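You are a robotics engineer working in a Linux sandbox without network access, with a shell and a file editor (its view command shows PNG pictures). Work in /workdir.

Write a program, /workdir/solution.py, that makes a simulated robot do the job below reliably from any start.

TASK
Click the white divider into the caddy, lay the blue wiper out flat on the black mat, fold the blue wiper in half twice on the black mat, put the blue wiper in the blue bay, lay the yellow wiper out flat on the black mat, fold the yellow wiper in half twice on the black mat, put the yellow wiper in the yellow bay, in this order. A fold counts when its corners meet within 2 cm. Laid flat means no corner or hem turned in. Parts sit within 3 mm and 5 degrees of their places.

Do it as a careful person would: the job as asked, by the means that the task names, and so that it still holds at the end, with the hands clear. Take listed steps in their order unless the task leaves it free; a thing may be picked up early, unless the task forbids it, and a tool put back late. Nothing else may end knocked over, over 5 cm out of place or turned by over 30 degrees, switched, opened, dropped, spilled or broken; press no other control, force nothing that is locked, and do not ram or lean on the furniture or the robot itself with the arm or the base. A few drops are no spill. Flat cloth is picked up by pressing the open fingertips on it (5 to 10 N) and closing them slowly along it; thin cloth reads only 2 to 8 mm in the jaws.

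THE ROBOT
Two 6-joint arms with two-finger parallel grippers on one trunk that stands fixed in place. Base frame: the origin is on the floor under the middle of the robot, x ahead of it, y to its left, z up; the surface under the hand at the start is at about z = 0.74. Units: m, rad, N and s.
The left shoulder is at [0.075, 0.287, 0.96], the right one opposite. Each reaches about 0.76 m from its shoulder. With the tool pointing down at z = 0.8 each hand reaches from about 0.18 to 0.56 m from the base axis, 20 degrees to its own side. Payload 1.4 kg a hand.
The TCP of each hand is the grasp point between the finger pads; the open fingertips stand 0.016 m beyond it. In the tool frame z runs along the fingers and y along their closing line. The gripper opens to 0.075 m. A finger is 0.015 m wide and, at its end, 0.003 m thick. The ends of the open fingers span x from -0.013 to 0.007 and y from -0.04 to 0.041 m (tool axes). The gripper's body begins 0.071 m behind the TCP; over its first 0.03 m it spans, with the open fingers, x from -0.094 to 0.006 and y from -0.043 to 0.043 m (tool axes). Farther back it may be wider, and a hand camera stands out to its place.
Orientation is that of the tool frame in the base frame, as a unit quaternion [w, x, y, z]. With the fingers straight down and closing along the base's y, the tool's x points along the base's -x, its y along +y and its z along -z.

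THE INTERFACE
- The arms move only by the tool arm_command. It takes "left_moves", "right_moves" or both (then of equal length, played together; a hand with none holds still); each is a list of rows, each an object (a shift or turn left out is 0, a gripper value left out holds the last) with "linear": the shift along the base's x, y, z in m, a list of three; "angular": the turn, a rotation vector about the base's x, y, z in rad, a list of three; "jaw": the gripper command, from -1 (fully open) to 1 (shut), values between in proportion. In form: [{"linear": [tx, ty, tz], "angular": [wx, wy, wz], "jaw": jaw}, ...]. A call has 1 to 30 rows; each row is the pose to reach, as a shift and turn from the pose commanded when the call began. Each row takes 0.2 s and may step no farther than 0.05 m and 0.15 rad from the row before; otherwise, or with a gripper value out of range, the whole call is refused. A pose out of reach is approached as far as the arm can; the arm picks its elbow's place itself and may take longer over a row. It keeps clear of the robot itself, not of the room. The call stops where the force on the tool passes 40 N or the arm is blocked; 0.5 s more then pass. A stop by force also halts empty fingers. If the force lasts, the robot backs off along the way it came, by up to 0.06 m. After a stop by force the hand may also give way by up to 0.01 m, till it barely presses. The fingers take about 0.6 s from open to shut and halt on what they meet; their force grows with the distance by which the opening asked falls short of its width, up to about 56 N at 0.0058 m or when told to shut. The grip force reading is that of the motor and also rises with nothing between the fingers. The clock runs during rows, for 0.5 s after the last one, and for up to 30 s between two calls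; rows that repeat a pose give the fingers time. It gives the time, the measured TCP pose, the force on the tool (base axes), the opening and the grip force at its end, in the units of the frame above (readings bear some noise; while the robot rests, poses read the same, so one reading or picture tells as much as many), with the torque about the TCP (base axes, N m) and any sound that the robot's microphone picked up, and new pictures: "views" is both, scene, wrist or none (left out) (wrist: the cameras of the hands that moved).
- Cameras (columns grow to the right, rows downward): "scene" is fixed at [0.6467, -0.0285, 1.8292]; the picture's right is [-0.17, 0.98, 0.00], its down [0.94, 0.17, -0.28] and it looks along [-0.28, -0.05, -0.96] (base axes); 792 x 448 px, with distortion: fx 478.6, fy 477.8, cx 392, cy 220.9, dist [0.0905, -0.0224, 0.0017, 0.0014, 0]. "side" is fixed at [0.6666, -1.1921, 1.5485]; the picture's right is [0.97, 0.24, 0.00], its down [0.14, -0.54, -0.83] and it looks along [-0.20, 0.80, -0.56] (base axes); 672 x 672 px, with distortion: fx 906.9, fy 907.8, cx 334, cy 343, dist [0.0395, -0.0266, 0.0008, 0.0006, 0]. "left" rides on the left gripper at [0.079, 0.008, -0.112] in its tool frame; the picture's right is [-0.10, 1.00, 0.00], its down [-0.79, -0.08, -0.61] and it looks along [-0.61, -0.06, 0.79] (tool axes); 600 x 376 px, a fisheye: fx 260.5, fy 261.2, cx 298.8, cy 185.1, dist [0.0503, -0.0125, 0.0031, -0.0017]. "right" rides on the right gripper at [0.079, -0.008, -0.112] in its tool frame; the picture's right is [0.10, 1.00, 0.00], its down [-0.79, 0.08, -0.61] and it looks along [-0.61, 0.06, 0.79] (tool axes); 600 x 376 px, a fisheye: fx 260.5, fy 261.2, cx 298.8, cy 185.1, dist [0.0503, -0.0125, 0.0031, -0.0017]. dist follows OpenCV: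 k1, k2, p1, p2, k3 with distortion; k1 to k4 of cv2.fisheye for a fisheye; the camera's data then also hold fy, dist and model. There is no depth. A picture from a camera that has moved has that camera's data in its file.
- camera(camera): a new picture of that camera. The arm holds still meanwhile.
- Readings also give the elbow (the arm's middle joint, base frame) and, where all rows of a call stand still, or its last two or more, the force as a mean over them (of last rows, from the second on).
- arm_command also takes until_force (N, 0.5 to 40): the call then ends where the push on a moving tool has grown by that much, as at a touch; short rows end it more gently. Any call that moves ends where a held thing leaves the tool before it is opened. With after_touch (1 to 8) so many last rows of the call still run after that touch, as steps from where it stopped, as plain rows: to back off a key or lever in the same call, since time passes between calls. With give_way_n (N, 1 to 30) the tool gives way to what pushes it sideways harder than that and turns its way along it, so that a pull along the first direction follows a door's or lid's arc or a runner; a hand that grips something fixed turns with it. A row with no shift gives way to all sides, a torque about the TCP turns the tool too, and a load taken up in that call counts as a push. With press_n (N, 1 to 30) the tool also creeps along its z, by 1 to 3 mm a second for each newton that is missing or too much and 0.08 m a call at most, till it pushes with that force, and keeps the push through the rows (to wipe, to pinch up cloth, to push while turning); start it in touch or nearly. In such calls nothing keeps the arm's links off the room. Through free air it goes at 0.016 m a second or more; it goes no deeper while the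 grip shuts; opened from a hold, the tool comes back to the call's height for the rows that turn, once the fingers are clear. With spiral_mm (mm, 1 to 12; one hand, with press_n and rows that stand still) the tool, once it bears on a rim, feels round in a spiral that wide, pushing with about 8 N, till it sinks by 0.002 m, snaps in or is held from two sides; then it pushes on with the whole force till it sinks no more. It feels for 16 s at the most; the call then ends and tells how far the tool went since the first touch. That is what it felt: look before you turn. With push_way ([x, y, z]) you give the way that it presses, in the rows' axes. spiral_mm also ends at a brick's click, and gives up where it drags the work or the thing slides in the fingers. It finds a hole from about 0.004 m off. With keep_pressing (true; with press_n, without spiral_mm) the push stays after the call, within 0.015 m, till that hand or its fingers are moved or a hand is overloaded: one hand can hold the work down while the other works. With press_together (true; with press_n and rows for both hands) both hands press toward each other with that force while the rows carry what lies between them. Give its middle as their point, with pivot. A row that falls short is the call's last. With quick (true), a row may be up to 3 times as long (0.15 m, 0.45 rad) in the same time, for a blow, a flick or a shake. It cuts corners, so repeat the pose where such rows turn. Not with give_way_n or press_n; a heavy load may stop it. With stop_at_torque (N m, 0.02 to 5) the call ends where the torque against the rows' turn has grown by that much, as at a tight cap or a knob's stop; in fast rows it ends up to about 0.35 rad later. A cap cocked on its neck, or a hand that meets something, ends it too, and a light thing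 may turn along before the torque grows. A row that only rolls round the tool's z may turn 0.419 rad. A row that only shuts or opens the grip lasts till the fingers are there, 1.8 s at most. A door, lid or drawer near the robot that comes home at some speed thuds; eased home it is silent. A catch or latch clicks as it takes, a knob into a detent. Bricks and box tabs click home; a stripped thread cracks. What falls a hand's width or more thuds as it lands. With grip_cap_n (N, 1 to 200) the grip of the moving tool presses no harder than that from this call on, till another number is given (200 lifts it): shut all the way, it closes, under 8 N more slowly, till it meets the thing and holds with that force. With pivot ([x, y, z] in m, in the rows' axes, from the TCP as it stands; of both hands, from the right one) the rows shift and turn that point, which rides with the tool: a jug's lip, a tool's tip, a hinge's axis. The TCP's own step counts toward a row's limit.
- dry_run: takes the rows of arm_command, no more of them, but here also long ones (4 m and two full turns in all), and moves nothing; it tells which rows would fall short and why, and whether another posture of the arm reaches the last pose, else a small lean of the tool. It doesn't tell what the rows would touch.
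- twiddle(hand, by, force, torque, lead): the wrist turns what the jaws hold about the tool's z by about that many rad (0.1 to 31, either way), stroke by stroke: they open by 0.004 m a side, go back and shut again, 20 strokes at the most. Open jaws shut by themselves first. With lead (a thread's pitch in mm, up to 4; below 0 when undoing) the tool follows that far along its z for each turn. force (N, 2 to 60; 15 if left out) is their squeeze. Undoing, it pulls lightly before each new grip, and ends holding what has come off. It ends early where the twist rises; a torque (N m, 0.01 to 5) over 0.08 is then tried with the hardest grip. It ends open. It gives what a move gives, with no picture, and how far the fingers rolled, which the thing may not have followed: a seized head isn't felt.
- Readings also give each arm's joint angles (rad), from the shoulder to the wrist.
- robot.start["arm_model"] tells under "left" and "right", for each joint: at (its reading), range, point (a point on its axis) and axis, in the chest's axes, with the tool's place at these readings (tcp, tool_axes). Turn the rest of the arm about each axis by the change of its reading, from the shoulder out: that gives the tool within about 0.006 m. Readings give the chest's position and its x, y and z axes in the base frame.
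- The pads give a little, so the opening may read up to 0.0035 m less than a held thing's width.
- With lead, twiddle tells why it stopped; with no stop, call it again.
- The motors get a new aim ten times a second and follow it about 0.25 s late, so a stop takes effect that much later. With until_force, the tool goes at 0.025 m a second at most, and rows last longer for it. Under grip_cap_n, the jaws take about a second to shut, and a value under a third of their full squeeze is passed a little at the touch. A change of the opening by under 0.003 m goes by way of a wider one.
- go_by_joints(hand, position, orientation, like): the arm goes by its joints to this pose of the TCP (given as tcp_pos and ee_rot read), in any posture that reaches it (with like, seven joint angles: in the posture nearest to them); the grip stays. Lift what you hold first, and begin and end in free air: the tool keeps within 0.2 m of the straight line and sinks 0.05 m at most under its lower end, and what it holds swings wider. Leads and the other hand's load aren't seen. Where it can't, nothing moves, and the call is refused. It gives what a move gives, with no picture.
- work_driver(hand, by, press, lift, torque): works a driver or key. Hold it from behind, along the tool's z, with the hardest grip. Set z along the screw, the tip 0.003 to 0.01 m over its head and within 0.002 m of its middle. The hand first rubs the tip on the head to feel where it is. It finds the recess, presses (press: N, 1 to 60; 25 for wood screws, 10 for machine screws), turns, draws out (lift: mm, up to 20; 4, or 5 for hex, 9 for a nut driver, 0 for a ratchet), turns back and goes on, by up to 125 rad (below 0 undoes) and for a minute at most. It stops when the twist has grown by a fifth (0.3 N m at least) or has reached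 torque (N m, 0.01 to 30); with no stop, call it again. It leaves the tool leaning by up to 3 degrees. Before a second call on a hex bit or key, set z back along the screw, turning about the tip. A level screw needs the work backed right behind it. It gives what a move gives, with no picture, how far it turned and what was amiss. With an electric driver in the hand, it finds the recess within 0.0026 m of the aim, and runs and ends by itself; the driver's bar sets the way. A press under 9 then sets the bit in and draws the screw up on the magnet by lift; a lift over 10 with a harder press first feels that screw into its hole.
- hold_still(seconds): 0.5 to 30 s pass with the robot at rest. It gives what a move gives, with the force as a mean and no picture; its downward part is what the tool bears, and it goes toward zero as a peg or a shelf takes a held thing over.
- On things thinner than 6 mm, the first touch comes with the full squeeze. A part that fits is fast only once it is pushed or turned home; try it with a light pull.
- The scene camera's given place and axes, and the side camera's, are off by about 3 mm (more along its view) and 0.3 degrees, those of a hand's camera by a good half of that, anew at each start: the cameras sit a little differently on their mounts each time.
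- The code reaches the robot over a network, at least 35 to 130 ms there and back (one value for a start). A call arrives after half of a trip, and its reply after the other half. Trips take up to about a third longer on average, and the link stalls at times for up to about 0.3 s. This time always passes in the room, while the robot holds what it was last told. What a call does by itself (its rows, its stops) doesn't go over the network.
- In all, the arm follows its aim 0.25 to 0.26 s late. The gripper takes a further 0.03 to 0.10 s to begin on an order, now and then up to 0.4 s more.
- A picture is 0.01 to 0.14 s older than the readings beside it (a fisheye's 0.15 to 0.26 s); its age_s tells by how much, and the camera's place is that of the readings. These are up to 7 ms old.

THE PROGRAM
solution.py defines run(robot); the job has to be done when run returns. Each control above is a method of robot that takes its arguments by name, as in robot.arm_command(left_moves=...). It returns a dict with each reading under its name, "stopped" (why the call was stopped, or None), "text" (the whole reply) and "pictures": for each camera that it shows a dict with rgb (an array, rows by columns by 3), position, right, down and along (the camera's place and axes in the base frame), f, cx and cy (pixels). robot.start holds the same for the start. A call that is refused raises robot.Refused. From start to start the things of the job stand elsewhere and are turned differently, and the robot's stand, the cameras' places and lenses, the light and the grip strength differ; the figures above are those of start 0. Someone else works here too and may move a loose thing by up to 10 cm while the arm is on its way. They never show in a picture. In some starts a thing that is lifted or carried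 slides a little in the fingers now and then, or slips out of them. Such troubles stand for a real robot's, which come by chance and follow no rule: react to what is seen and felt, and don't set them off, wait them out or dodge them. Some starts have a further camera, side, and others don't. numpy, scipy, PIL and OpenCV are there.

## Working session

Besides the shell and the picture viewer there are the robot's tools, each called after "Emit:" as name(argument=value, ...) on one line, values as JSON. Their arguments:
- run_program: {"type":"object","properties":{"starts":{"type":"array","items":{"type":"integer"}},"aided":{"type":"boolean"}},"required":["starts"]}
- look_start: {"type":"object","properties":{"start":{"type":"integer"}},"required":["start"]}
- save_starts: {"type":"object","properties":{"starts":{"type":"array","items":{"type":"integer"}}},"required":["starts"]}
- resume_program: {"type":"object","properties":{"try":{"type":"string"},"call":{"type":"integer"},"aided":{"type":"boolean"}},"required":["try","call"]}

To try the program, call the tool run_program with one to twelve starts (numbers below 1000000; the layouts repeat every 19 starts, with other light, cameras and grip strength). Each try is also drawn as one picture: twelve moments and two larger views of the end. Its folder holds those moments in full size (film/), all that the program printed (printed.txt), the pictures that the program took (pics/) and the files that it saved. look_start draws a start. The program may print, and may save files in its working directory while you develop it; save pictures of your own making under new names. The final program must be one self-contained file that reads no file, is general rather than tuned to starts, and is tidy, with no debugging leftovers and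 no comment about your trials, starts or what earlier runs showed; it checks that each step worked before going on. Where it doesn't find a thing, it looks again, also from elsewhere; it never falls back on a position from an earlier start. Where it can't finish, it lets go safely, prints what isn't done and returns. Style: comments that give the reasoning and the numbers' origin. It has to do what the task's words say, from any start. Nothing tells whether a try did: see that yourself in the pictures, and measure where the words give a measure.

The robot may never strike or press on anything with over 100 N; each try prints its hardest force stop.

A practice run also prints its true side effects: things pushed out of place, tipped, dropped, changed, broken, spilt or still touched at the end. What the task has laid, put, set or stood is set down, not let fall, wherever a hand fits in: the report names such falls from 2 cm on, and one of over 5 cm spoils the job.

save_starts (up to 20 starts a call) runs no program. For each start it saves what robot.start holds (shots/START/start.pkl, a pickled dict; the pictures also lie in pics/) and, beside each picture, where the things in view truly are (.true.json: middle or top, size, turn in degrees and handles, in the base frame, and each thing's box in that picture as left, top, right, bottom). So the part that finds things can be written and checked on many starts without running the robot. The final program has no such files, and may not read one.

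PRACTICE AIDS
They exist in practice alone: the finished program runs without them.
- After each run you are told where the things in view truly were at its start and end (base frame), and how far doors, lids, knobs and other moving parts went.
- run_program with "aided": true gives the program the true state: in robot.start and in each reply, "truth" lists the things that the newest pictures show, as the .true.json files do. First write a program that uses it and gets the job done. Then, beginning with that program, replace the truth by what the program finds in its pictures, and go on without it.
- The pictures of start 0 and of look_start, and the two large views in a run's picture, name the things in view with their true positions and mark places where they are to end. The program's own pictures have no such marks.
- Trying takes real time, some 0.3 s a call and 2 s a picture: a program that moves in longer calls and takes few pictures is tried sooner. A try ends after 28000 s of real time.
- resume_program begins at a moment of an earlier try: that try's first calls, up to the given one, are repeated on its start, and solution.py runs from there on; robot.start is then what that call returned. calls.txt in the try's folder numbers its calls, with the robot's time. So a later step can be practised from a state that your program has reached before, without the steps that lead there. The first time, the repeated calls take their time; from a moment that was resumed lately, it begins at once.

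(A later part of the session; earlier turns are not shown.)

View /workdir/tmp/a.png

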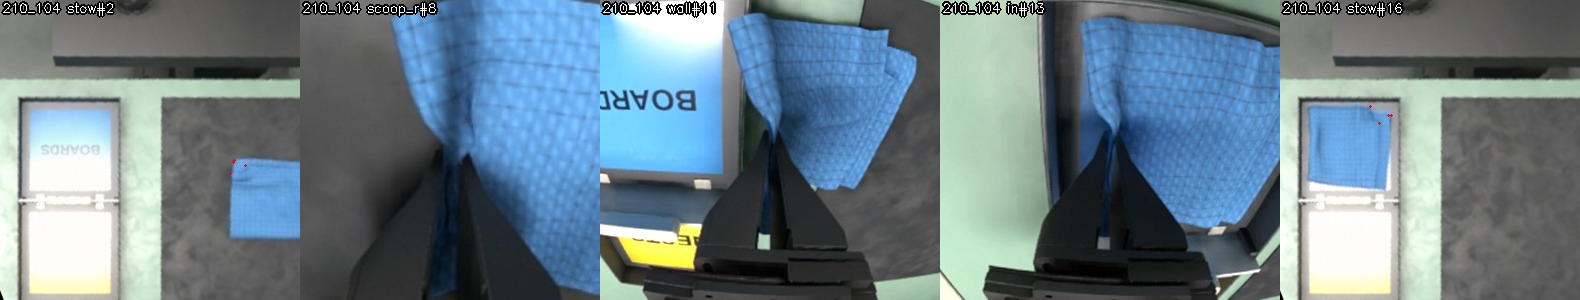

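```bash
cd /workdir && wc -l parts/* && cat parts/10_geometry.py parts/30_arms.py
```

```text
  132 parts/10_geometry.py
   98 parts/20_landmarks.py
  328 parts/30_arms.py
  187 parts/40_bench.py
  202 parts/50_divider.py
  145 parts/60_outline.py
  183 parts/70_handling.py
  201 parts/75_flat.py
  161 parts/80_fold.py
  133 parts/85_stow.py
 1770 total
import itertools
import re

import cv2
import numpy as np
from scipy.ndimage import binary_fill_holes, gaussian_filter1d, maximum_filter1d
from scipy.spatial.transform import Rotation

# ----------------------------------------------------------------------------------------------
# Geometry and cameras. Lengths are in m; headings and tilts are in degrees.
# ----------------------------------------------------------------------------------------------

TABLE_Z = 0.74  # from the robot's description
UP = np.array([0.0, 0.0, 1.0])
norm = np.linalg.norm


class Trouble(Exception):
    """A step could not be done."""


def need(result, otherwise):
    """Pass a result on, or end the step where there is none."""
    if result is None or result is False or result is np.False_:
        raise Trouble(otherwise)
    return result


def listed(item):
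    return item if isinstance(item, list) else [item]


def wrap(angle, period=360):
    return (angle + period / 2) % period - period / 2


def heading(v):
    return np.degrees(np.arctan2(v[1], v[0]))


def toward(angle):
    return np.array([np.cos(np.radians(angle)), np.sin(np.radians(angle)), 0.0])


def spun(v, angle):
    return Rotation.from_euler("z", angle, degrees=True).apply(v)


def unit(v):
    return np.asarray(v, float) / (norm(v) + 1e-12)


def at(point, z):
    return np.array([point[0], point[1], z])


def mix(a, b, share):
    return a + (b - a) * share


def rectangle(middle, length, width, angle):
    """Corners, anticlockwise, of a level rectangle whose length lies along the heading."""
    u, v = toward(angle) * length / 2, toward(angle + 90) * width / 2
    return middle + np.array([-u - v, u - v, u + v, v - u])


def depth_inside(polygon, points):
    """How far each point lies inside a convex anticlockwise polygon (below 0: outside)."""
    a = np.asarray(polygon)[:, :2]
    along = np.roll(a, -1, axis=0) - a
    inward = np.column_stack([-along[:, 1], along[:, 0]]) / norm(along, axis=1)[:, None]
    return (np.asarray(points)[..., :2] @ inward.T - (a * inward).sum(1)).min(-1)


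def project(cam, points):
    """Pixels of points in the base frame, by OpenCV's two lens models."""
    d = np.asarray(points, float) - cam["position"]
    x, y, z = d @ cam["right"], d @ cam["down"], d @ cam["along"]
    k = cam.get("dist", np.zeros(5))
    if cam.get("model") == "fisheye":
        r = np.hypot(x, y) + 1e-12
        t = np.arctan2(r, z)
        t2 = t * t
        s = t * (1 + t2 * (k[0] + t2 * (k[1] + t2 * (k[2] + t2 * k[3])))) / r
        u, v = x * s, y * s
    else:
        a, b = x / z, y / z
        r2 = a * a + b * b
        s = 1 + r2 * (k[0] + r2 * (k[1] + r2 * k[4]))
        u = a * s + 2 * k[2] * a * b + k[3] * (r2 + 2 * a * a)
        v = b * s + k[2] * (r2 + 2 * b * b) + 2 * k[3] * a * b
    return np.stack([cam["f"] * u + cam["cx"], cam.get("fy", cam["f"]) * v + cam["cy"]], -1)


def sample(image, pixels):
    pixels = pixels.astype(np.float32)
    return cv2.remap(image, pixels[..., 0], pixels[..., 1], cv2.INTER_LINEAR)


def displaced(cam, error, pivot):
    """The camera turned by the rotation vector error[:3] about pivot and shifted by error[3:]."""
    turn = Rotation.from_rotvec(error[:3]).as_matrix()
    axes = {name: turn @ cam[name] for name in ("right", "down", "along")}
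    return dict(cam, position=pivot + turn @ (cam["position"] - pivot) + error[3:], **axes)


class TopView:
    """A picture redrawn on a level plane: rows run along the base's x, columns along its y."""

    def __init__(self, cam, low, high, z, pitch):
        self.low, self.z, self.pitch = np.asarray(low[:2], float), z, pitch
        self.points = self.grid(low, high, z, pitch)
        pixels = project(cam, self.points)
        self.rgb = sample(cam["rgb"].astype(np.float32), pixels)
        self.seen = sample(cam["clear"].astype(np.float32), pixels) > 0.99
        self.seen &= (self.points - cam["position"]) @ cam["along"] > 0

    @staticmethod
    def grid(low, high, z, pitch):
        x, y = np.meshgrid(np.arange(low[0], high[0], pitch), np.arange(low[1], high[1], pitch),
                           indexing="ij")
        return np.stack([x, y, np.full_like(x, z)], -1)

    def place(self, cells):
        """Base-frame points of OpenCV (column, row) cells."""
        xy = self.low + np.reshape(cells, (-1, 2))[:, ::-1] * self.pitch
        return np.column_stack([xy, np.full(len(xy), self.z)])

    def cell(self, points):
        return ((np.asarray(points)[..., :2] - self.low) / self.pitch)[..., ::-1]


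# ----------------------------------------------------------------------------------------------
# The arms. A pose is (place of the fingertips, orientation of the tool).
# ----------------------------------------------------------------------------------------------

HANDS = ("left", "right")
SIDE = {"left": 1, "right": -1}
TIP = np.array([-0.003, 0.0, 0.016])  # middle of the fingers' ends, from the TCP, in tool axes
OPEN = 0.075
POINT_DOWN = Rotation.from_matrix(np.diag([-1.0, 1.0, -1.0]))
# Link lengths and joint ranges, read off robot.start["arm_model"].
SHOULDER_OUT, SHOULDER_Z, UPPER_ARM, FOREARM, WRIST_LINK = 0.02, 0.96, 0.264, 0.2522, 0.074
WRIST_FROM_TCP = np.array([-0.0442, 0.0, -0.1665])
MOST_TWIST = 104  # the wrist rolls by 118 degrees either way; leaning the tool uses up the rest
# The hand's camera hangs under a tool that leans outward: at this tilt it clears the table by 2 cm.
LOW_TILT = 38
TRAVEL_Z = TABLE_Z + 0.075  # the divider and a crumpled wiper stand up to 66 mm high


def tool(yaw, tilt=0.0):
    """Fingers down, closing across the heading yaw, their tips leaning that way by tilt."""
    return Rotation.from_euler("ZY", [yaw, -tilt], degrees=True) * POINT_DOWN


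def yaw_and_tilt(turn):
    across, fingers = turn.as_matrix().T[1:]
    yaw = wrap(heading(across) - 90)
    return yaw, np.degrees(np.arctan2(fingers @ toward(yaw), -fingers[2]))


def hands_apart(poses):
    """Whether two grippers keep clear, each taken as 6 cm balls round body, camera and wrist."""
    balls = np.array([(-0.055, 0, -0.09), (0, 0, -0.09), (0.06, 0, -0.115), WRIST_FROM_TCP])
    one, other = (tip + turn.apply(balls - TIP) for tip, turn in poses)
    return norm(one[:, None] - other, axis=-1).min() > 0.12


class Hand:
    """One arm's reach, and what its camera has shown about the error of its readings."""

    # The error (rotation vector, shift) is taken as offsets of the six joints, plus the scene
    # camera's own offset, plus a part that changes over a hand's width, plus the gears' play.
    JOINT_SPREAD = np.radians([1.5, 2.5, 3.5, 4.0, 1.5, 2.5]) ** 2
    FRAME_SPREAD = np.diag([0.006] * 3 + [0.006] * 3) ** 2
    LOCAL_SPREAD = np.diag([0.005] * 3 + [0.002] * 3) ** 2
    PLAY_SPREAD = np.diag([0.003] * 3 + [0.0015] * 3) ** 2

    def __init__(self, name, start):
        self.name = name
        self.base = at(start["arm_model"][name]["point"][0], SHOULDER_Z)
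        self.sightings, self.weights = [], []

    def posture(self, tip, turn):
        """Inverse kinematics: least room to a joint's end (rad), the joints' axes and places."""
        axes = turn.as_matrix()
        wrist = tip + axes @ (WRIST_FROM_TCP - TIP)
        out = unit(at(wrist - self.base, 0))
        across = np.array([-out[1], out[0], 0.0])
        pitch = np.arctan2(axes[:, 2] @ out, axes[2, 2]) % (2 * np.pi)
        shoulder = self.base + SHOULDER_OUT * out
        knuckle = wrist - WRIST_LINK * (np.sin(pitch) * out + np.cos(pitch) * UP)
        span = knuckle - shoulder
        cosine = (span @ span - UPPER_ARM ** 2 - FOREARM ** 2) / (2 * UPPER_ARM * FOREARM)
        bend = np.arccos(min(max(cosine, -1), 1))
        lift = np.arctan2(span @ out, span[2]) - np.arctan2(FOREARM * np.sin(bend),
                                                            UPPER_ARM + FOREARM * np.cos(bend))
        elbow = shoulder + UPPER_ARM * (np.sin(lift) * out + np.cos(lift) * UP)
        swing = np.sin(pitch) * UP - np.cos(pitch) * out
        # The elbow reads 0.24 rad when straight; it is kept 0.3 rad short of that singularity.
        room = min(bend - 0.3, 2.814 - bend, 2.059 - lift, 1.535 + lift,
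                   1.535 - abs(pitch - lift - bend - 0.24),
                   2.059 - np.arccos(min(max(-axes[:, 0] @ swing, -1), 1)))
        return (room, np.array([UP, across, across, across, swing, axes[:, 2]]),
                np.array([self.base, shoulder, elbow, knuckle, wrist, wrist]))

    def bearing(self, point):
        return heading(point - self.base)

    def least_tilt(self, tip, yaw, least=0):
        """The least tilt with which the fingertips reach a place, or None."""
        if self.bearing(tip) * SIDE[self.name] < -57:
            return None  # farther across, the forearm would meet the trunk
        if abs(yaw - self.bearing(tip)) > MOST_TWIST:
            return None
        most = min(80, LOW_TILT + 250 * max(tip[2] - TABLE_Z - 0.01, 0))
        error = self.error(tip, tool(yaw, least))
        read_tip, undo = tip - error[3:], Rotation.from_rotvec(-error[:3])
        for tilt in np.arange(min(least, most), most + 1, 2):
            if self.posture(read_tip, undo * tool(yaw, tilt))[0] > 0.13:
                return tilt
        return None

    def pose(self, tip, yaw, least=0):
        tilt = self.least_tilt(tip, yaw, least)
        return tip, tool(yaw, max(least, LOW_TILT) if tilt is None else tilt)

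    def leaning(self, tip, turn):
        """The pose with its fingertips leant outward just as far as the reach needs."""
        axis = toward(self.bearing(tip) - 90)
        for angle in np.radians(np.arange(0, 62, 2)):
            pose = tip, Rotation.from_rotvec(angle * axis) * turn
            if self.posture(*self.corrected(pose, -1))[0] > 0.13:
                break
        return pose

    def _features(self, tip, turn):
        _, axes, places = self.posture(tip, turn)
        jacobian = np.hstack([axes, np.cross(axes, tip - places)]).T
        return jacobian, np.concatenate([tip / 0.12, turn.as_matrix().ravel() / 1.2])

    def _kinship(self, a, b):
        near = np.exp(-0.5 * np.sum((a[1] - b[1]) ** 2))
        return (a[0] * self.JOINT_SPREAD) @ b[0].T + self.FRAME_SPREAD + near * self.LOCAL_SPREAD

    def error(self, tip, turn):
        """The expected error of the readings at a pose (Gaussian process regression)."""
        if not self.sightings:
            return np.zeros(6)
        here = self._features(tip, turn)
        error = sum(self._kinship(here, s[0]) @ w for s, w in zip(self.sightings, self.weights))
        # The play stays as last seen so long as the hand has hardly moved.
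        still = np.exp(-0.5 * np.sum((here[1] - self.sightings[-1][0][1]) ** 2) / 0.6 ** 2)
        return error + still * self.PLAY_SPREAD @ self.weights[-1]

    def learn(self, tip, turn, error, spread):
        self.sightings = self.sightings[-19:] + [(self._features(tip, turn), error, spread)]
        matrix = np.block([[self._kinship(a[0], b[0]) + (a is b) * (a[2] + self.PLAY_SPREAD)
                            for b in self.sightings] for a in self.sightings])
        errors = np.concatenate([s[1] for s in self.sightings])
        self.weights = np.linalg.solve(matrix, errors).reshape(-1, 6)

    def corrected(self, pose, sign):
        """From a read pose to the true one (sign 1), or back (sign -1)."""
        error = sign * self.error(*pose)
        return pose[0] + error[3:], Rotation.from_rotvec(error[:3]) * pose[1]


class Arms:
    """Moves the hands to true poses and gives pictures with true camera places."""

    def __init__(self, robot):
        self.robot, self.reply = robot, robot.start
        self.hand = {name: Hand(name, robot.start) for name in HANDS}
        self.commanded = {name: self.read(name) for name in HANDS}
        self.landmarks = self.grey_patch = None
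        self.tint = {}

    def read(self, name):
        w, x, y, z = self.reply[name + "_ee_rot"]
        turn = Rotation.from_quat([x, y, z, w])
        return self.reply[name + "_tcp_pos"] + turn.apply(TIP), turn

    def where(self, name):
        return self.hand[name].corrected(self.read(name), 1)

    def gap(self, name):
        return self.reply[name + "_finger_gap"]

    def squeeze(self, name):
        return self.reply[name + "_grasp_force"]

    def heard(self):
        return self.reply["text"].partition("heard:")[2].partition("\n")[0]

    def push(self, name):
        """How hard the hand bears on what is under it."""
        return self.reply.get(name + "_mean force", self.reply[name + "_force"])[2]

    def play(self, rows, views=None, **options):
        """Play each hand's rows of (fingertips, orientation, opening), given as they are read.

        Tells whether all of them were reached.
        """
        if "press_n" in options:
            options["push_way"] = [0, 0, -1]  # along leaning fingers it would skid
        while all(rows.values()):
            call = dict(options)
            for name in rows:
                tip, turn = self.commanded[name]
                moves = call[name + "_moves"] = []
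                for to, to_turn, gap in rows[name][:30]:
                    shift = to - to_turn.apply(TIP) - tip + turn.apply(TIP)
                    moves.append({"linear": shift.tolist(),
                                  "angular": (to_turn * turn.inv()).as_rotvec().tolist()})
                    if gap is not None:
                        moves[-1]["jaw"] = float(np.clip(1 - 2 * gap / OPEN, -1, 1))
                    self.commanded[name] = to, to_turn
                if views and len(rows[name]) <= 30:
                    call["views"] = views
            self.reply = self.robot.arm_command(**call)
            text = self.reply["text"]
            short = bool(self.reply["stopped"]) or "out of reach" in text
            if short or "press_n" in options:
                self.settle(rows)
            # Cloth that only settles in the jaws stops a call too; the caller checks its grip.
            stirred = re.search(r"stopped in row (\d+).*left the tool", text)
            if short and not stirred:
                return False
            rows = {name: r[int(stirred[1]) if stirred else 30:] for name, r in rows.items()}
            if stirred and all(rows.values()):  # the arm was behind its rows when it stopped
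                bridge = self.rows_through({name: r[0][:2] for name, r in rows.items()}, 0.2, None)
                rows = {name: bridge[name][:-1] + rows[name] for name in rows}
        return True

    def rows_through(self, ways, speed, gap):
        rows, last = {name: [] for name in ways}, dict(self.commanded)
        gaps = gap if isinstance(gap, dict) else dict.fromkeys(ways, gap)
        for stage in zip(*map(listed, ways.values())):
            goal = dict(zip(ways, stage))
            shift = {name: goal[name][0] - last[name][0] for name in ways}
            swing = {name: (goal[name][1] * last[name][1].inv()).as_rotvec() for name in ways}
            # A row lasts 0.2 s and may turn 0.15 rad.
            count = max(int(max(norm(shift[name]) / (0.2 * speed), norm(swing[name]) / 0.12))
                        for name in ways) + 1
            for name, share in itertools.product(ways, np.arange(1, count + 1) / count):
                rows[name].append((last[name][0] + share * shift[name],
                                   Rotation.from_rotvec(share * swing[name]) * last[name][1],
                                   gaps[name]))
            last = goal
        return rows

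    def move(self, ways, **options):
        """Move hands together through true poses: ways holds a pose or a list for each hand."""
        return self.glide({name: [self.hand[name].corrected(pose, -1) for pose in listed(way)]
                           for name, way in ways.items()}, **options)

    def glide(self, ways, speed=0.15, gap=None, rest=0, **options):
        """The same for poses as they are read; rest rows at the end let the arm catch up."""
        rows = self.rows_through(ways, speed, gap)
        if options.get("views"):
            rest = max(rest, 3)  # the arm and the picture are each a quarter of a second late
        return self.play({name: r + r[-1:] * rest for name, r in rows.items()}, **options)

    def travel(self, goals, **options):
        """Go to poses in arcs round the shoulders, high enough to pass over everything."""
        ways = {}
        for name, (goal, goal_turn) in goals.items():
            hand, ends = self.hand[name], (self.where(name), (goal, goal_turn))
            floor = TRAVEL_Z if norm((goal - ends[0][0])[:2]) > 0.03 else 0
            ends = np.array([(hand.bearing(tip), norm((tip - hand.base)[:2]), max(tip[2], floor),
                              *yaw_and_tilt(turn)) for tip, turn in ends])
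            ends[:, 3] = ends[:, 0] + np.clip(wrap(ends[:, 3] - ends[:, 0]), -MOST_TWIST, MOST_TWIST)
            ways[name] = [hand.leaning(at(hand.base + radius * toward(bearing), z), tool(yaw, tilt))
                          for bearing, radius, z, yaw, tilt in np.linspace(*ends, 5)]
            ways[name].append((goal, goal_turn))
        done = self.move(ways, speed=0.22, rest=1, **options)
        self.settle(goals)
        return done

    def untangle(self, name, tip, turn):
        """Let the robot find its own way to a pose, where a straight one has failed."""
        try:
            self.reply = self.robot.go_by_joints(hand=name, position=(tip - turn.apply(TIP)).tolist(),
                                                 orientation=np.roll(turn.as_quat(), 1).tolist())
        except self.robot.Refused as refusal:
            print(f"The {name} arm finds no way: {refusal}")
        self.settle([name])

    def stay(self, names, gaps, **options):
        """Hold the pose for one row for each opening in gaps (None leaves the fingers be)."""
        return self.play({name: [(*self.commanded[name], gap) for gap in gaps] for name in names},
                         **options)

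    def rise(self, names, height, **options):
        """Lift straight up, leaning the tool only where the reach needs it."""
        poses = {name: self.where(name) for name in names}
        done = self.move({name: self.hand[name].leaning(tip + height * UP, turn)
                          for name, (tip, turn) in poses.items()}, **options)
        self.settle(names)
        return done

    def settle(self, names):
        """In free air the arm rests where it is told: this sheds what pressing left unknown."""
        self.commanded.update({name: self.read(name) for name in names})

    def picture(self, camera):
        """The picture that came with the last move, or a new one, without its colour cast."""
        cam = self.reply["pictures"].pop(camera, None)
        cam = dict(cam or self.robot.camera(camera=camera)["pictures"][camera])
        cam["clear"] = np.ones(cam["rgb"].shape[:2], bool)
        if camera in HANDS:
            cam["clear"] = clear_of_gripper(cam, *self.read(camera), self.gap(camera))
        if camera not in self.tint and self.grey_patch is not None:
            seen = sample(cam["rgb"] * cam["clear"][..., None], project(cam, self.grey_patch))
            grey = seen[(seen.min(-1) > 25) & (seen.min(-1) > 0.7 * seen.max(-1))]
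            if len(grey) > 400:
                self.tint[camera] = np.float32(grey.mean() / grey.mean(0))
        cam["rgb"] = cam["rgb"] * self.tint.get(camera, np.ones(3, np.float32))
        return cam

    def look(self, name, landmarks=None):
        """A picture of the hand's camera at its true place; the hand learns from it."""
        cam, hand, (tip, turn) = self.picture(name), self.hand[name], self.read(name)
        guess = hand.error(tip, turn)
        edges = (landmarks or self.landmarks)(displaced(cam, guess, tip)["position"])
        # Unseen, the hand may be 6 degrees (30 pixels) off; later, a degree or two.
        angle, shift, reaches = 0.06, 0.012, (30, 20, 10, 5, 3, 3)
        if len(hand.sightings) > 1:
            angle, shift, reaches = 0.015, 0.006, (12, 7, 4, 3)
        error, information, fitted = fit_edges(lambda x: displaced(cam, x, tip), edge_layers(cam),
                                               edges, guess,
                                               np.diag([angle] * 3 + [shift] * 3) ** 2, reaches)
        if len(fitted) >= 35:
            hand.learn(tip, turn, error, np.linalg.inv(information / 2 + np.eye(6) * 100))
        cam["located"] = len(fitted) >= 100
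        if not cam["located"]:
            error = hand.error(tip, turn)
        cam["hand"] = tip + error[3:], Rotation.from_rotvec(error[:3]) * turn
        return displaced(cam, error, tip)


def clear_of_gripper(cam, tip, turn, gap):
    """The pixels of a hand's camera that lie inside its image circle and beside the gripper."""
    g = gap / 2
    # Hulls, in tool axes, that just cover a finger and the gripper's body in the picture.
    finger = np.array([(0.004, g - 0.001, 0.018), (0.004, g + 0.005, 0.018),
                       (0.008, g + 0.013, -0.03), (0.012, g + 0.021, -0.068),
                       (0.004, g + 0.02, -0.082), (-0.055, g - 0.002, -0.068),
                       (0.008, g - 0.001, -0.068)])
    body = [(0.008, s * y, z) for s in (1, -1)
            for y, z in ((0.044, -0.071), (0, -0.071), (0.04, -0.095), (0.03, -0.125))]
    clear = np.zeros(cam["rgb"].shape[:2], np.uint8)
    cv2.circle(clear, (round(cam["cx"]), round(cam["cy"])), clear.shape[1] // 2 - 2, 1, -1)
    for solid in (finger, finger * [1, -1, 1], body):
        pixels = project(cam, tip + turn.apply(solid - TIP))
        cv2.fillConvexPoly(clear, cv2.convexHull(pixels.astype(np.int32)), 0)
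    return clear > 0
```

```bash
cd /workdir && cat parts/40_bench.py parts/60_outline.py
```

```text
# ----------------------------------------------------------------------------------------------
# The rigid things on the bench. Their sizes were measured on the parts themselves.
# ----------------------------------------------------------------------------------------------

MAT_SIZE, MAT_Z = (0.43, 0.40), TABLE_Z + 0.003
CADDY_SIZE, CADDY_FLOOR_Z, CADDY_RIM_Z = (0.374, 0.184), TABLE_Z + 0.004, TABLE_Z + 0.036
LABEL_SIZE, LABEL_Z = (0.15, 0.15), TABLE_Z + 0.007  # one on each bay's floor
BAYS = {"blue": -0.096, "yellow": 0.096}  # from the caddy's middle along its length
BENCH_LOW, BENCH_HIGH = (0.1, -0.85), (1.0, 0.8)  # a little more than the two arms can reach
PARKED = {name: (np.array([0.11, 0.57 * SIDE[name], 0.93]), tool(65 * SIDE[name]))
          for name in HANDS}  # beside the robot, where no arm hides the bench


def seek(view, score, angles):
    """Place, heading and value of the best match of a pattern of rectangles.

    score(mean) gives the pattern's value at each cell, where mean(image, size, ahead, aside)
    is the image's mean over a rectangle that lies so far from the cell in the pattern's axes.
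    """
    def mean(image, size, ahead=0.0, aside=0.0):
        cells = int(np.hypot(abs(ahead) + size[0] / 2, abs(aside) + size[1] / 2) / view.pitch) + 1
        x, y = np.mgrid[-cells:cells + 1, -cells:cells + 1] * view.pitch
        c, s, _ = toward(angle)
        inside = np.minimum(size[0] / 2 - np.abs(c * x + s * y - ahead),
                            size[1] / 2 - np.abs(c * y - s * x - aside))
        kernel = np.clip(inside / view.pitch + 0.5, 0, 1)
        return cv2.filter2D(image.astype(np.float32), -1, kernel / kernel.sum())

    best = (None, None, -np.inf)
    for angle in angles:
        value = score(mean)
        cell = np.unravel_index(value.argmax(), value.shape)
        if value[cell] > best[2]:
            best = (view.points[cell], float(angle), float(value[cell]))
    return best


def morph(mask, operation, cells):
    disc = cv2.getStructuringElement(cv2.MORPH_ELLIPSE, (2 * cells + 1,) * 2)
    return cv2.morphologyEx(mask.astype(np.uint8), operation, disc) > 0


def fit_level(cam, edges, middle, reaches=(6, 4, 3, 2)):
    """How far edges must be shifted and turned about middle to fit, and how many then do."""
    def cam_of(x):
        return displaced(cam, -np.array([0, 0, x[2], x[0], x[1], 0]), middle + at(x, 0))

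    x, _, fitted = fit_edges(cam_of, edge_layers(cam), edges, np.zeros(3),
                             np.diag([0.02, 0.02, 0.1]) ** 2, reaches)
    return at(x, 0), np.degrees(x[2]), fitted


class Bench:
    """Where the table top, the mat and the caddy are."""

    def __init__(self, cam):
        view = TopView(cam, BENCH_LOW, BENCH_HIGH, MAT_Z, 0.005)
        green = morph(greenish(view.rgb, 0.06) & view.seen, cv2.MORPH_OPEN, 2)
        if green.sum() * view.pitch ** 2 < 0.1:
            raise Trouble("the table top is not in view")
        dark = (view.rgb.max(-1) < 0.65 * np.median(view.rgb[green, 1])) & view.seen
        dark = np.where(coloured(view.rgb), 0.7, dark)  # a wiper may be lying on it
        rim = np.add(MAT_SIZE, 0.1)
        middle, angle, _ = seek(view, lambda mean: mean(dark, MAT_SIZE) + 2 * mean(green, rim)
                                - 2 * mean(green, MAT_SIZE), range(-90, 90, 3))
        shift, turn, fitted = fit_level(cam, self._mat_edges(middle, angle), middle)
        if len(fitted) < 80:  # of about 200 points round the mat
            raise Trouble("the mat is not in view")
        self.mat, self.mat_angle = middle + shift, angle + turn
        self.mat_outline = rectangle(self.mat, *MAT_SIZE, self.mat_angle)
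        self.table, table_edges = self._table(cam, view.points, green)
        self.fixed_edges = np.vstack([self._mat_edges(self.mat, self.mat_angle), *table_edges])
        self.caddy = self.caddy_angle = None
        self.empty_bays = list(BAYS)

    @staticmethod
    def _mat_edges(middle, angle):
        return edge_points(rectangle(middle, *MAT_SIZE, angle), False, GREEN_EDGE, 0.008)

    @staticmethod
    def _table(cam, points, green):
        """The outline of the table that the robot faces, and those of its sides that show."""
        spans = [values[counts > 0.25 * counts.max()][[0, -1]] for values, counts in
                 ((points[:, 0, 0], green.sum(1)), (points[0, :, 1], green.sum(0)))]
        outline = rectangle(at(np.mean(spans, 1), TABLE_Z), *np.ptp(spans, axis=1), 0)
        edges, sides = edge_points(outline, True, GREEN_EDGE, 0.015), []
        for quarter in range(4):
            side = edges[edges[:, 3:6] @ toward(90 * quarter) > 0.9]
            pivot = side[:, :3].mean(0)
            shift, turn, fitted = fit_level(cam, side, pivot)
            spin = Rotation.from_euler("z", turn, degrees=True)
            side[:, :3] = pivot + shift + spin.apply(side[:, :3] - pivot)
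            if len(fitted) >= 20:
                sides.append(side[fitted.min():fitted.max() + 1])
        return outline, sides

    def caddy_edges(self, middle, angle, eye):
        """The caddy's outline and its labels' borders, so far as the walls let eye see them."""
        middle = at(middle, LABEL_Z)
        walls = edge_points(rectangle(middle, *CADDY_SIZE, angle), False, GREEN_EDGE, 0.008)
        from_outside = ((eye - walls[:, :3]) * walls[:, 3:6]).sum(1) > 0
        walls[:, 2] = np.where(from_outside, TABLE_Z, CADDY_RIM_Z)
        bare = [middle + BAYS[colour] * toward(angle) for colour in self.empty_bays]
        labels = np.reshape([edge_points(rectangle(label, *LABEL_SIZE, angle), True, LABEL_EDGE, 0.005)
                             for label in bare], (-1, walls.shape[1]))
        at_rim = mix(labels[:, :3], eye, (CADDY_RIM_Z - LABEL_Z) / (eye[2] - LABEL_Z))
        in_sight = depth_inside(rectangle(middle, *CADDY_SIZE, angle), at_rim) > 0.007
        return np.vstack([walls, labels[in_sight]])

    def find_caddy(self, cam):
        """The caddy is a frame of dark walls round two labels; it heads to the yellow one."""
        view = TopView(cam, BENCH_LOW, BENCH_HIGH, mix(TABLE_Z, CADDY_RIM_Z, 0.5), 0.005)
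        light = np.log(view.rgb.max(-1) + 20)
        light[~view.seen] = np.median(light[view.seen])
        length, width = CADDY_SIZE

        def frame(mean):
            def wall(size, ahead, aside):
                inner, on, outer = (mean(light, size, ahead + d * np.sign(ahead),
                                         aside + d * np.sign(aside)) for d in (-0.04, -0.004, 0.02))
                return np.clip(np.minimum(inner, outer) - on, 0, 0.5)
            return sum(wall((0.008, 0.12), s * length / 2, 0) + wall((0.3, 0.008), 0, s * width / 2)
                       for s in (1, -1)) / 2

        middle, angle, value = seek(view, frame, range(-90, 90, 3))
        if value < 0.6:  # four plain walls give 1
            raise Trouble("the caddy is not in view")
        middle = at(middle, CADDY_FLOOR_Z)
        warmth = (view.rgb[..., 0] - view.rgb[..., 2]) * np.sign((view.points - middle)
                                                                 @ toward(angle))
        if warmth[depth_inside(rectangle(middle, *CADDY_SIZE, angle), view.points) > 0].sum() < 0:
            angle = wrap(angle + 180)
        shift, turn, _ = fit_level(cam, self.caddy_edges(middle, angle, cam["position"]), middle)
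        self.caddy, self.caddy_angle = middle + shift, angle + turn

    def caddy_outline(self):
        return rectangle(self.caddy, *CADDY_SIZE, self.caddy_angle)

    def bay(self, colour):
        return self.caddy + toward(self.caddy_angle) * BAYS[colour]

    def ground(self, point):
        if depth_inside(self.caddy_outline(), point) > 0:
            return LABEL_Z
        return MAT_Z if depth_inside(self.mat_outline, point) > 0 else TABLE_Z

    def caddy_landmarks(self, eye):
        return self.caddy_edges(self.caddy, self.caddy_angle, eye)

    def landmarks(self, eye):
        return np.vstack([self.fixed_edges, self.caddy_landmarks(eye)])


class Workplace:
    """The arms together with what they know of the bench."""

    def __init__(self, robot):
        self.arms = Arms(robot)
        self.bench = Bench(self.overview())
        self.arms.grey_patch = TopView.grid(self.bench.mat - 0.14, self.bench.mat + 0.14, MAT_Z,
                                            0.005)
        cam = self.overview()  # now without its colour cast
        self.bench = Bench(cam)
        self.bench.find_caddy(cam)
        self.arms.landmarks = self.bench.landmarks

    def park(self, names=HANDS, views=None):
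        away = {name: PARKED[name] for name in names
                if norm(self.arms.where(name)[0] - PARKED[name][0]) > 0.05}
        if away and not self.arms.travel(away, views=views):
            for name, pose in away.items():
                if not self.arms.travel({name: pose}):
                    self.arms.untangle(name, *pose)

    def overview(self):
        self.park(views="scene")
        return self.arms.picture("scene")

    def viewpoints(self, name):
        """Pictures in which to seek a thing: the scene camera's, then a hand's from high up."""
        yield self.overview()
        for yaw in (0, -45 * SIDE[name], 30 * SIDE[name]):
            tip = at(self.arms.hand[name].base + 0.3 * toward(yaw), TABLE_Z + 0.2)
            self.arms.travel({name: (tip, tool(yaw))}, gap=OPEN, views="wrist")
            yield self.arms.look(name)


# ----------------------------------------------------------------------------------------------
# Seeing a wiper: a square of stiffish cloth, known by its colour and read by its outline.
# ----------------------------------------------------------------------------------------------

WIPER_SIDE, PLY = 0.285, 0.0025


def hue(view, colour):
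    """How much of the colour each point has: in grey levels, and as 1 for cloth, 0 for the mat."""
    red, _, blue = np.moveaxis(cv2.GaussianBlur(view.rgb, (0, 0), 1), -1, 0)
    tint, usual = (blue - red, 0.44) if colour == "blue" else (red - blue, 0.66)
    return tint, tint / (blue + red + 20) / usual


def cloth_mask(view, colour):
    """Where a top view shows the colour, with the border halfway through the lens's blur."""
    tint, share = hue(view, colour)
    rough, blur = share > 0.57, round(0.003 / view.pitch)
    border = morph(rough, cv2.MORPH_GRADIENT, blur)
    full = cv2.dilate(tint, np.ones((2 * blur + 5,) * 2))
    return np.where(border, tint > 0.45 * full, rough) & view.seen


class Corner:
    """A corner of an outline, with the directions in which its two edges leave it."""

    def __init__(self, points, index):
        # The edges are read from 6 to 24 mm off the corner, where the lens has not rounded them.
        edges = [points[(index + s * np.arange(3, 13)) % len(points)] for s in (1, -1)]
        self.ahead, self.back = (unit(np.polyfit(np.arange(10), e, 1)[0]) for e in edges)
        self.index, self.tip = index, points[index]
        self.angle = (heading(self.back) - heading(self.ahead)) % 360
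        self.inward = heading(self.ahead) + self.angle / 2
        normals = np.cross(UP, [self.ahead, self.back])
        offsets = [(e - self.tip) @ n for e, n in zip(edges, normals)]
        beyond = np.linalg.lstsq(normals, np.mean(offsets, 1), rcond=0.2)[0]
        self.tip = self.tip + beyond
        # A corner of the cloth itself is square and pointed; the end of a pleat is round.
        self.doubt = (((self.angle - 90) / 22) ** 2 + (max(norm(beyond) - 0.002, 0) / 0.003) ** 2
                      + (np.std(offsets, 1).max() / 0.0008) ** 2)


class Outline:
    """What shows of a wiper from above."""

    STEP = 0.002

    def __init__(self, view, mask):
        self.view, self.mask = view, mask
        self.share = mask.sum() * (view.pitch / WIPER_SIDE) ** 2  # 1 when it lies flat
        self.middle = view.points[mask].mean(0)
        self.depth = cv2.distanceTransform(mask.astype(np.uint8), cv2.DIST_L2, 5) * view.pitch
        contours, _ = cv2.findContours(mask.astype(np.uint8), cv2.RETR_EXTERNAL,
                                       cv2.CHAIN_APPROX_NONE)
        ring = gaussian_filter1d(view.place(max(contours, key=len)), 1.5, axis=0, mode="wrap")
        way = np.cumsum(norm(ring - np.roll(ring, 1, axis=0), axis=1))
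        self.points = np.column_stack([np.interp(np.arange(0, way[-1], self.STEP), way, axis,
                                                 period=way[-1]) for axis in ring.T])
        ahead, back = (np.roll(self.points, s, axis=0) - self.points for s in (-8, 8))
        self.bend = wrap(heading(ahead.T) - heading(-back.T))  # anticlockwise: above 0 if convex
        peaks = (self.bend == maximum_filter1d(self.bend, 15, mode="wrap")) & (self.bend > 35)
        self.corners = [Corner(self.points, index) for index in np.flatnonzero(peaks)]

    @classmethod
    def find(cls, cam, bench, colour):
        """The wiper-sized patch of the colour nearest to the mat, outside the caddy, or None."""
        low, high = BENCH_LOW, BENCH_HIGH
        for pitch in (0.003, 0.001):
            view = TopView(cam, low, high, MAT_Z + PLY, pitch)
            mask = cloth_mask(view, colour) & (depth_inside(bench.caddy_outline(), view.points) < 0)
            _, labels = cv2.connectedComponents(morph(mask, cv2.MORPH_OPEN, 2).astype(np.uint8))
            shares = np.bincount(labels.ravel())[1:] * (pitch / WIPER_SIDE) ** 2
            sized = 1 + np.flatnonzero((shares > 0.08) & (shares < 1.2))
            distances = [norm(view.points[labels == label].mean(0) - bench.mat) for label in sized]
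            if min(distances, default=1) > 0.6:  # beyond that, it is somebody else's cloth
                return None
            patch = labels == sized[np.argmin(distances)]
            low, high = view.points[patch].min(0) - 0.06, view.points[patch].max(0) + 0.06
        return cls(view, binary_fill_holes(patch))

    def hems(self):
        """(doubt, corner, next corner) for stretches that may be a whole hem, likeliest first."""
        found = []
        for first, second in itertools.permutations(self.corners, 2):
            steps = (second.index - first.index) % len(self.points)
            short = WIPER_SIDE - steps * self.STEP  # waves take up some of its length
            if -0.03 < short < 0.15:
                bend = np.roll(self.bend, -first.index)[10:steps - 9]
                kinks = (min(bend.min(), 0) / 30) ** 2 + (max(bend.max(), 0) / 60) ** 2
                found.append((first.doubt + second.doubt + kinks + (short / 0.06) ** 2,
                              first, second))
        return sorted(found, key=lambda hem: hem[0])


class Quad:
    """The four-cornered figure that a spread or folded wiper's outline makes.

    Its corners run anticlockwise: near right, far right, far left, near left.
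    """

    def __init__(self, outline):
        points = outline.points
        middle, size, angle = cv2.minAreaRect(points[:, :2].astype(np.float32))
        corners = np.roll(rectangle(at(middle, points[0, 2]), *size, angle),
                          round(angle / 90), axis=0)
        for _ in range(2):
            corners = np.array([meeting(points, corner, corners[[i - 1, i - 3]] - corner,
                                        (0.022, 0.07))  # far enough off to skip a turned-in tip
                                for i, corner in enumerate(corners)])
        self.corners, self.middle = corners, corners.mean(0)
        edges = np.roll(corners, -1, axis=0) - corners
        self.sides = norm(edges, axis=1)
        self.shear = (norm(corners[2] - corners[0]) - norm(corners[3] - corners[1])) / 2 ** 0.5
        self.angle = np.average(wrap(heading(edges.T) - [0, 90, 180, 270]), weights=self.sides)
        apart = norm(points[:, None] - corners, axis=-1)
        self.outs = self.angle + np.array([-135, -45, 45, 135])
        outs = np.array([toward(out) for out in self.outs])
        reach, aside = points @ outs.T, points @ np.cross(UP, outs).T
        # The outline's width 5 mm short of each tip: 15 mm with blur, twice that if turned in.
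        self.bluntness = np.ma.array(aside, mask=reach < reach.max(0) - 0.005).ptp(0).filled()
        self.waviness = np.abs(depth_inside(corners, points[apart.min(1) > 0.025])).max(initial=0)


def meeting(points, corner, ways, span):
    """Where two edges meet that leave about corner in these directions, read over span from it."""
    normals, offsets = [], []
    for along in map(unit, ways):
        across = np.cross(UP, along)
        s, t = (points - corner) @ along, (points - corner) @ across
        near = (s > span[0]) & (s < span[1]) & (np.abs(t) < 0.8 * s)
        slope, offset = np.polyfit(s[near], t[near], 1) if near.sum() > 9 else (0, 0)
        normals.append(across - np.clip(slope, -0.5, 0.5) * along)
        offsets.append(offset)
    return corner + np.linalg.lstsq(normals, offsets, rcond=None)[0]


def corner_in(cam, colour, guess, out):
    """The tip of the cloth's corner that points in the heading out, within 6 cm of guess."""
    view = TopView(cam, guess - 0.06, guess + 0.06, MAT_Z + PLY, 0.001)
    _, share = hue(view, colour)  # in a hand's shadow it falls to a third
    points = view.points[morph((share > 0.33) & view.seen, cv2.MORPH_OPEN, 1)]
    need(len(points) > 100, "it has been moved")
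    return points[np.argsort(points @ toward(out))[-3:]].mean(0)
```

```bash
cd /workdir && cat parts/70_handling.py
```

```text
# ----------------------------------------------------------------------------------------------
# Handling cloth with the fingertips.
# ----------------------------------------------------------------------------------------------

PINCH = 0.04  # the least opening that gathers a ridge tall enough to hold
MARGIN = 0.016  # nearer to a hem, a closing finger slides off it
HOVER = 0.07  # from here a hand's camera sees both the cloth and enough landmarks
BITE = 0.028  # of a hem, this much makes a loop that holds, yet springs flat when let go


def lean(turn, way, angle):
    """The orientation with the wrist swung toward the heading way."""
    return Rotation.from_rotvec(toward(way + 90) * np.radians(angle)) * turn


class Scoop:
    """A grip on an edge: one finger pins the cloth, the other sweeps the edge up against it."""

    def __init__(self, pin, out, yaw, tilt, bite=BITE):
        self.pin, self.out, self.yaw, self.tilt = pin, out, yaw, tilt
        self.gap = bite + 0.012
        self.shut = pin, tool(yaw, tilt)

    def pose(self, misses):
        """Rolled by 2 degrees, the sweeping finger stands a ply lower than the other. A miss
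        mostly means that the other stood on several plies, seldom that it did not pin."""
        return (self.pin + toward(self.out) * self.gap / 2,
                lean(self.shut[1], self.out, (2, 8, 5, 0.5)[misses % 4]))


class Handling:
    """The moves from which a wiper's steps are made."""

    PLIES = 1

    def __init__(self, work, colour):
        self.work, self.arms, self.bench, self.colour = work, work.arms, work.bench, colour
        self.hand = work.arms.hand
        self.outline = self.other = self.doubted = None
        self.misses = dict.fromkeys(HANDS, 0)

    def see(self):
        for cam in self.work.viewpoints("left"):
            self.outline = Outline.find(cam, self.bench, self.colour)
            self.other = Outline.find(cam, self.bench, "yellow") if self.colour == "blue" else None
            if self.outline:
                return self.outline
        raise Trouble("it is nowhere to be seen")

    def on_mat(self, wish, length, width):
        """The place nearest to wish for a piece this size: on the mat, clear of the other wiper."""
        places = TopView.grid(wish - 0.25, wish + 0.25, MAT_Z, 0.005).reshape(-1, 3)
        corners = places[:, None] + rectangle(np.zeros(3), length, width, 0)
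        lack = np.maximum(0.02 - depth_inside(self.bench.mat_outline, corners).min(1), 0)
        if self.other:
            clear = np.abs(self.other.points[::4, :2] - places[:, None, :2]) - (length / 2, width / 2)
            lack += 0.5 * np.maximum(0.04 - clear.max(-1).min(-1), 0)
        return places[np.argmin(norm(places - wish, axis=1) + 6 * lack)]

    def lies_on_mat(self, quad):
        return depth_inside(self.bench.mat_outline, quad.corners).min() > 0.002

    def surface(self, point):
        return at(point, self.bench.ground(point) + PLY * (self.PLIES - 0.5))

    def still_there(self, cam, point):
        """Whether a hand's camera shows the cloth round a point as the outline has it."""
        view = TopView(cam, point - 0.04, point + 0.04, self.outline.view.z, 0.001)
        expected = sample(self.outline.mask.astype(np.float32), self.outline.view.cell(view.points))
        _, found = hue(view, self.colour)  # in the hand's shadow it falls to a third
        missing, extra = (morph(wrong & view.seen, cv2.MORPH_OPEN, 3).sum() / (view.seen.sum() + 1)
                          for wrong in ((found < 0.2) & (expected > 0.5),
                                        (found > 0.6) & (expected < 0.5)))
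        print("TEST still", round(missing, 2), round(extra, 2))
        # Seen aslant, a heap also covers ground behind it. If the next overview shows the wiper
        # where it was, the alarm is not believed again.
        unmoved = self.doubted is not None and norm(self.doubted - self.outline.middle) < 0.004
        if unmoved or (missing < 0.1 and extra < 0.2):
            return True
        self.doubted = self.outline.middle
        return False

    def touch(self, poses, gap, force, marks=None):
        """Set the open fingertips on the cloth and press.

        Where marks gives a hand a corner and its heading, the hand keeps its distance from that
        corner as its own camera shows it, which is three times as sharp as the scene camera.
        """
        arms, poses = self.arms, dict(poses)
        over = {name: self.hand[name].leaning(tip + HOVER * UP, turn)
                for name, (tip, turn) in poses.items()}
        need(arms.travel(over, gap=gap, views="wrist"), "a hand could not get there")
        for name, (tip, turn) in poses.items():
            cam = arms.look(name)
            need(self.outline is None or self.still_there(cam, tip), "it has been moved")
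            if marks and name in marks:
                offs = [at(corner_in(cam, self.colour, corner, out) - corner, 0)
                        for corner, out in listed(marks[name])]
                DEBUG("mark", self, cam, name, listed(marks[name]), offs)
                poses[name] = tip + np.clip(offs, -0.012, 0.012).mean(0), turn
        down = {name: [self.hand[name].leaning(tip + height * UP, turn) for height in (0.02, 0.008)]
                for name, (tip, turn) in poses.items()}
        need(arms.move(down, speed=0.06), "a hand was blocked")
        arms.stay(poses, [None] * 6, press_n=force)

    def pinch(self, poses, marks=None):
        self.touch(poses, PINCH, 7, marks)
        self.arms.stay(poses, [PINCH * 2 / 3, PINCH / 3, 0, 0], press_n=7)
        self.tighten(poses)
        self.check_grip(poses)

    def scoop(self, grips, hold=0.0, force=8, marks=None):
        arms, rows = self.arms, {}
        self.touch({name: grip.pose(self.misses[name]) for name, grip in grips.items()},
                   {name: grip.gap for name, grip in grips.items()}, force, marks)
        DEBUG("pressed", self, grips)
        for name, grip in grips.items():
            tip, turn = arms.commanded[name]
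            rows[name] = [(tip - toward(grip.out) * 0.45 * (grip.gap - gap), turn, gap)
                          for gap in (*np.linspace(grip.gap, hold, 6)[1:], hold)]
        arms.play(rows, press_n=force)
        if not hold:
            self.tighten(grips)
        DEBUG("scooped", self, grips)
        self.misses.update({name: (self.misses[name] + 1) * (not self.holds(name)) for name in grips})
        self.check_grip(grips)

    def tighten(self, names):
        """Fingers that rub on the mat are slow: give them time to reach their full squeeze."""
        if min(map(self.arms.squeeze, names)) < 25:
            self.arms.stay(names, [0, 0])

    def holds(self, name):
        """Shut on a ridge of cloth the jaws read 2 mm, and under 0.5 mm on nothing."""
        return self.arms.gap(name) > 0.0005

    def check_grip(self, names):
        need(all(map(self.holds, names)), "it is not in the fingers")

    def carry(self, ways, **options):
        need(self.arms.move(ways, **options), "a hand could not go on")
        self.check_grip(ways)

    def let_go(self, names, gap=0.05):
        self.arms.stay(names, [gap / 2, gap, gap])
        self.arms.rise(names, 0.05)

    def put_down(self):
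        """Lower whatever a hand still holds to the bench, and free the hands."""
        arms = self.arms
        poses = {name: arms.where(name) for name in HANDS}
        busy = [name for name in HANDS if norm(poses[name][0] - PARKED[name][0]) > 0.05]
        holding = [name for name in busy if arms.gap(name) < 0.02
                   and poses[name][0][2] > TABLE_Z + 0.03]
        if holding:
            shift = self.bench.mat[0] - 0.07 - np.mean([poses[name][0][0] for name in holding])
            arms.move({name: self.hand[name].leaning(at(poses[name][0] + [shift, 0, 0], MAT_Z + 0.015),
                                                     tool(yaw_and_tilt(poses[name][1])[0], 15))
                       for name in holding}, speed=0.1)
        if busy:
            arms.stay(busy, [0.02, 0.05, 0.05])
            arms.rise(busy, HOVER)

    def slide(self, paths, twists=0.0, gap=0.005, marks=None):
        """Press lightly and push the cloth along: it clings to the pads more than to the mat."""
        ways = {}
        for name, path in paths.items():
            yaws = self.hand[name].bearing(np.mean(path, 0)) + twists * np.ones(len(path))
            ways[name] = [self.hand[name].pose(self.surface(place), yaw, 10)
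                          for place, yaw in zip(path, yaws)]
        self.touch({name: way[0] for name, way in ways.items()}, gap, 5, marks)
        sunk = {name: (self.arms.where(name)[0] - way[0][0]) * UP for name, way in ways.items()}
        self.arms.move({name: [(tip + sunk[name], turn) for tip, turn in way[1:]]
                        for name, way in ways.items()}, speed=0.05, press_n=3, rest=1)
        self.arms.rise(paths, HOVER)

    def turn(self, middle, goal, spots, angle):
        """Slide the whole wiper round by angle and its middle to goal, with a hand on each spot."""
        self.slide({name: [mix(middle, goal, share) + spun(spot - middle, share * angle)
                           for share in np.linspace(0, 1, 7)] for name, spot in zip(HANDS, spots)},
                   np.linspace(-angle, angle, 7) / 2, gap=0.03)
```

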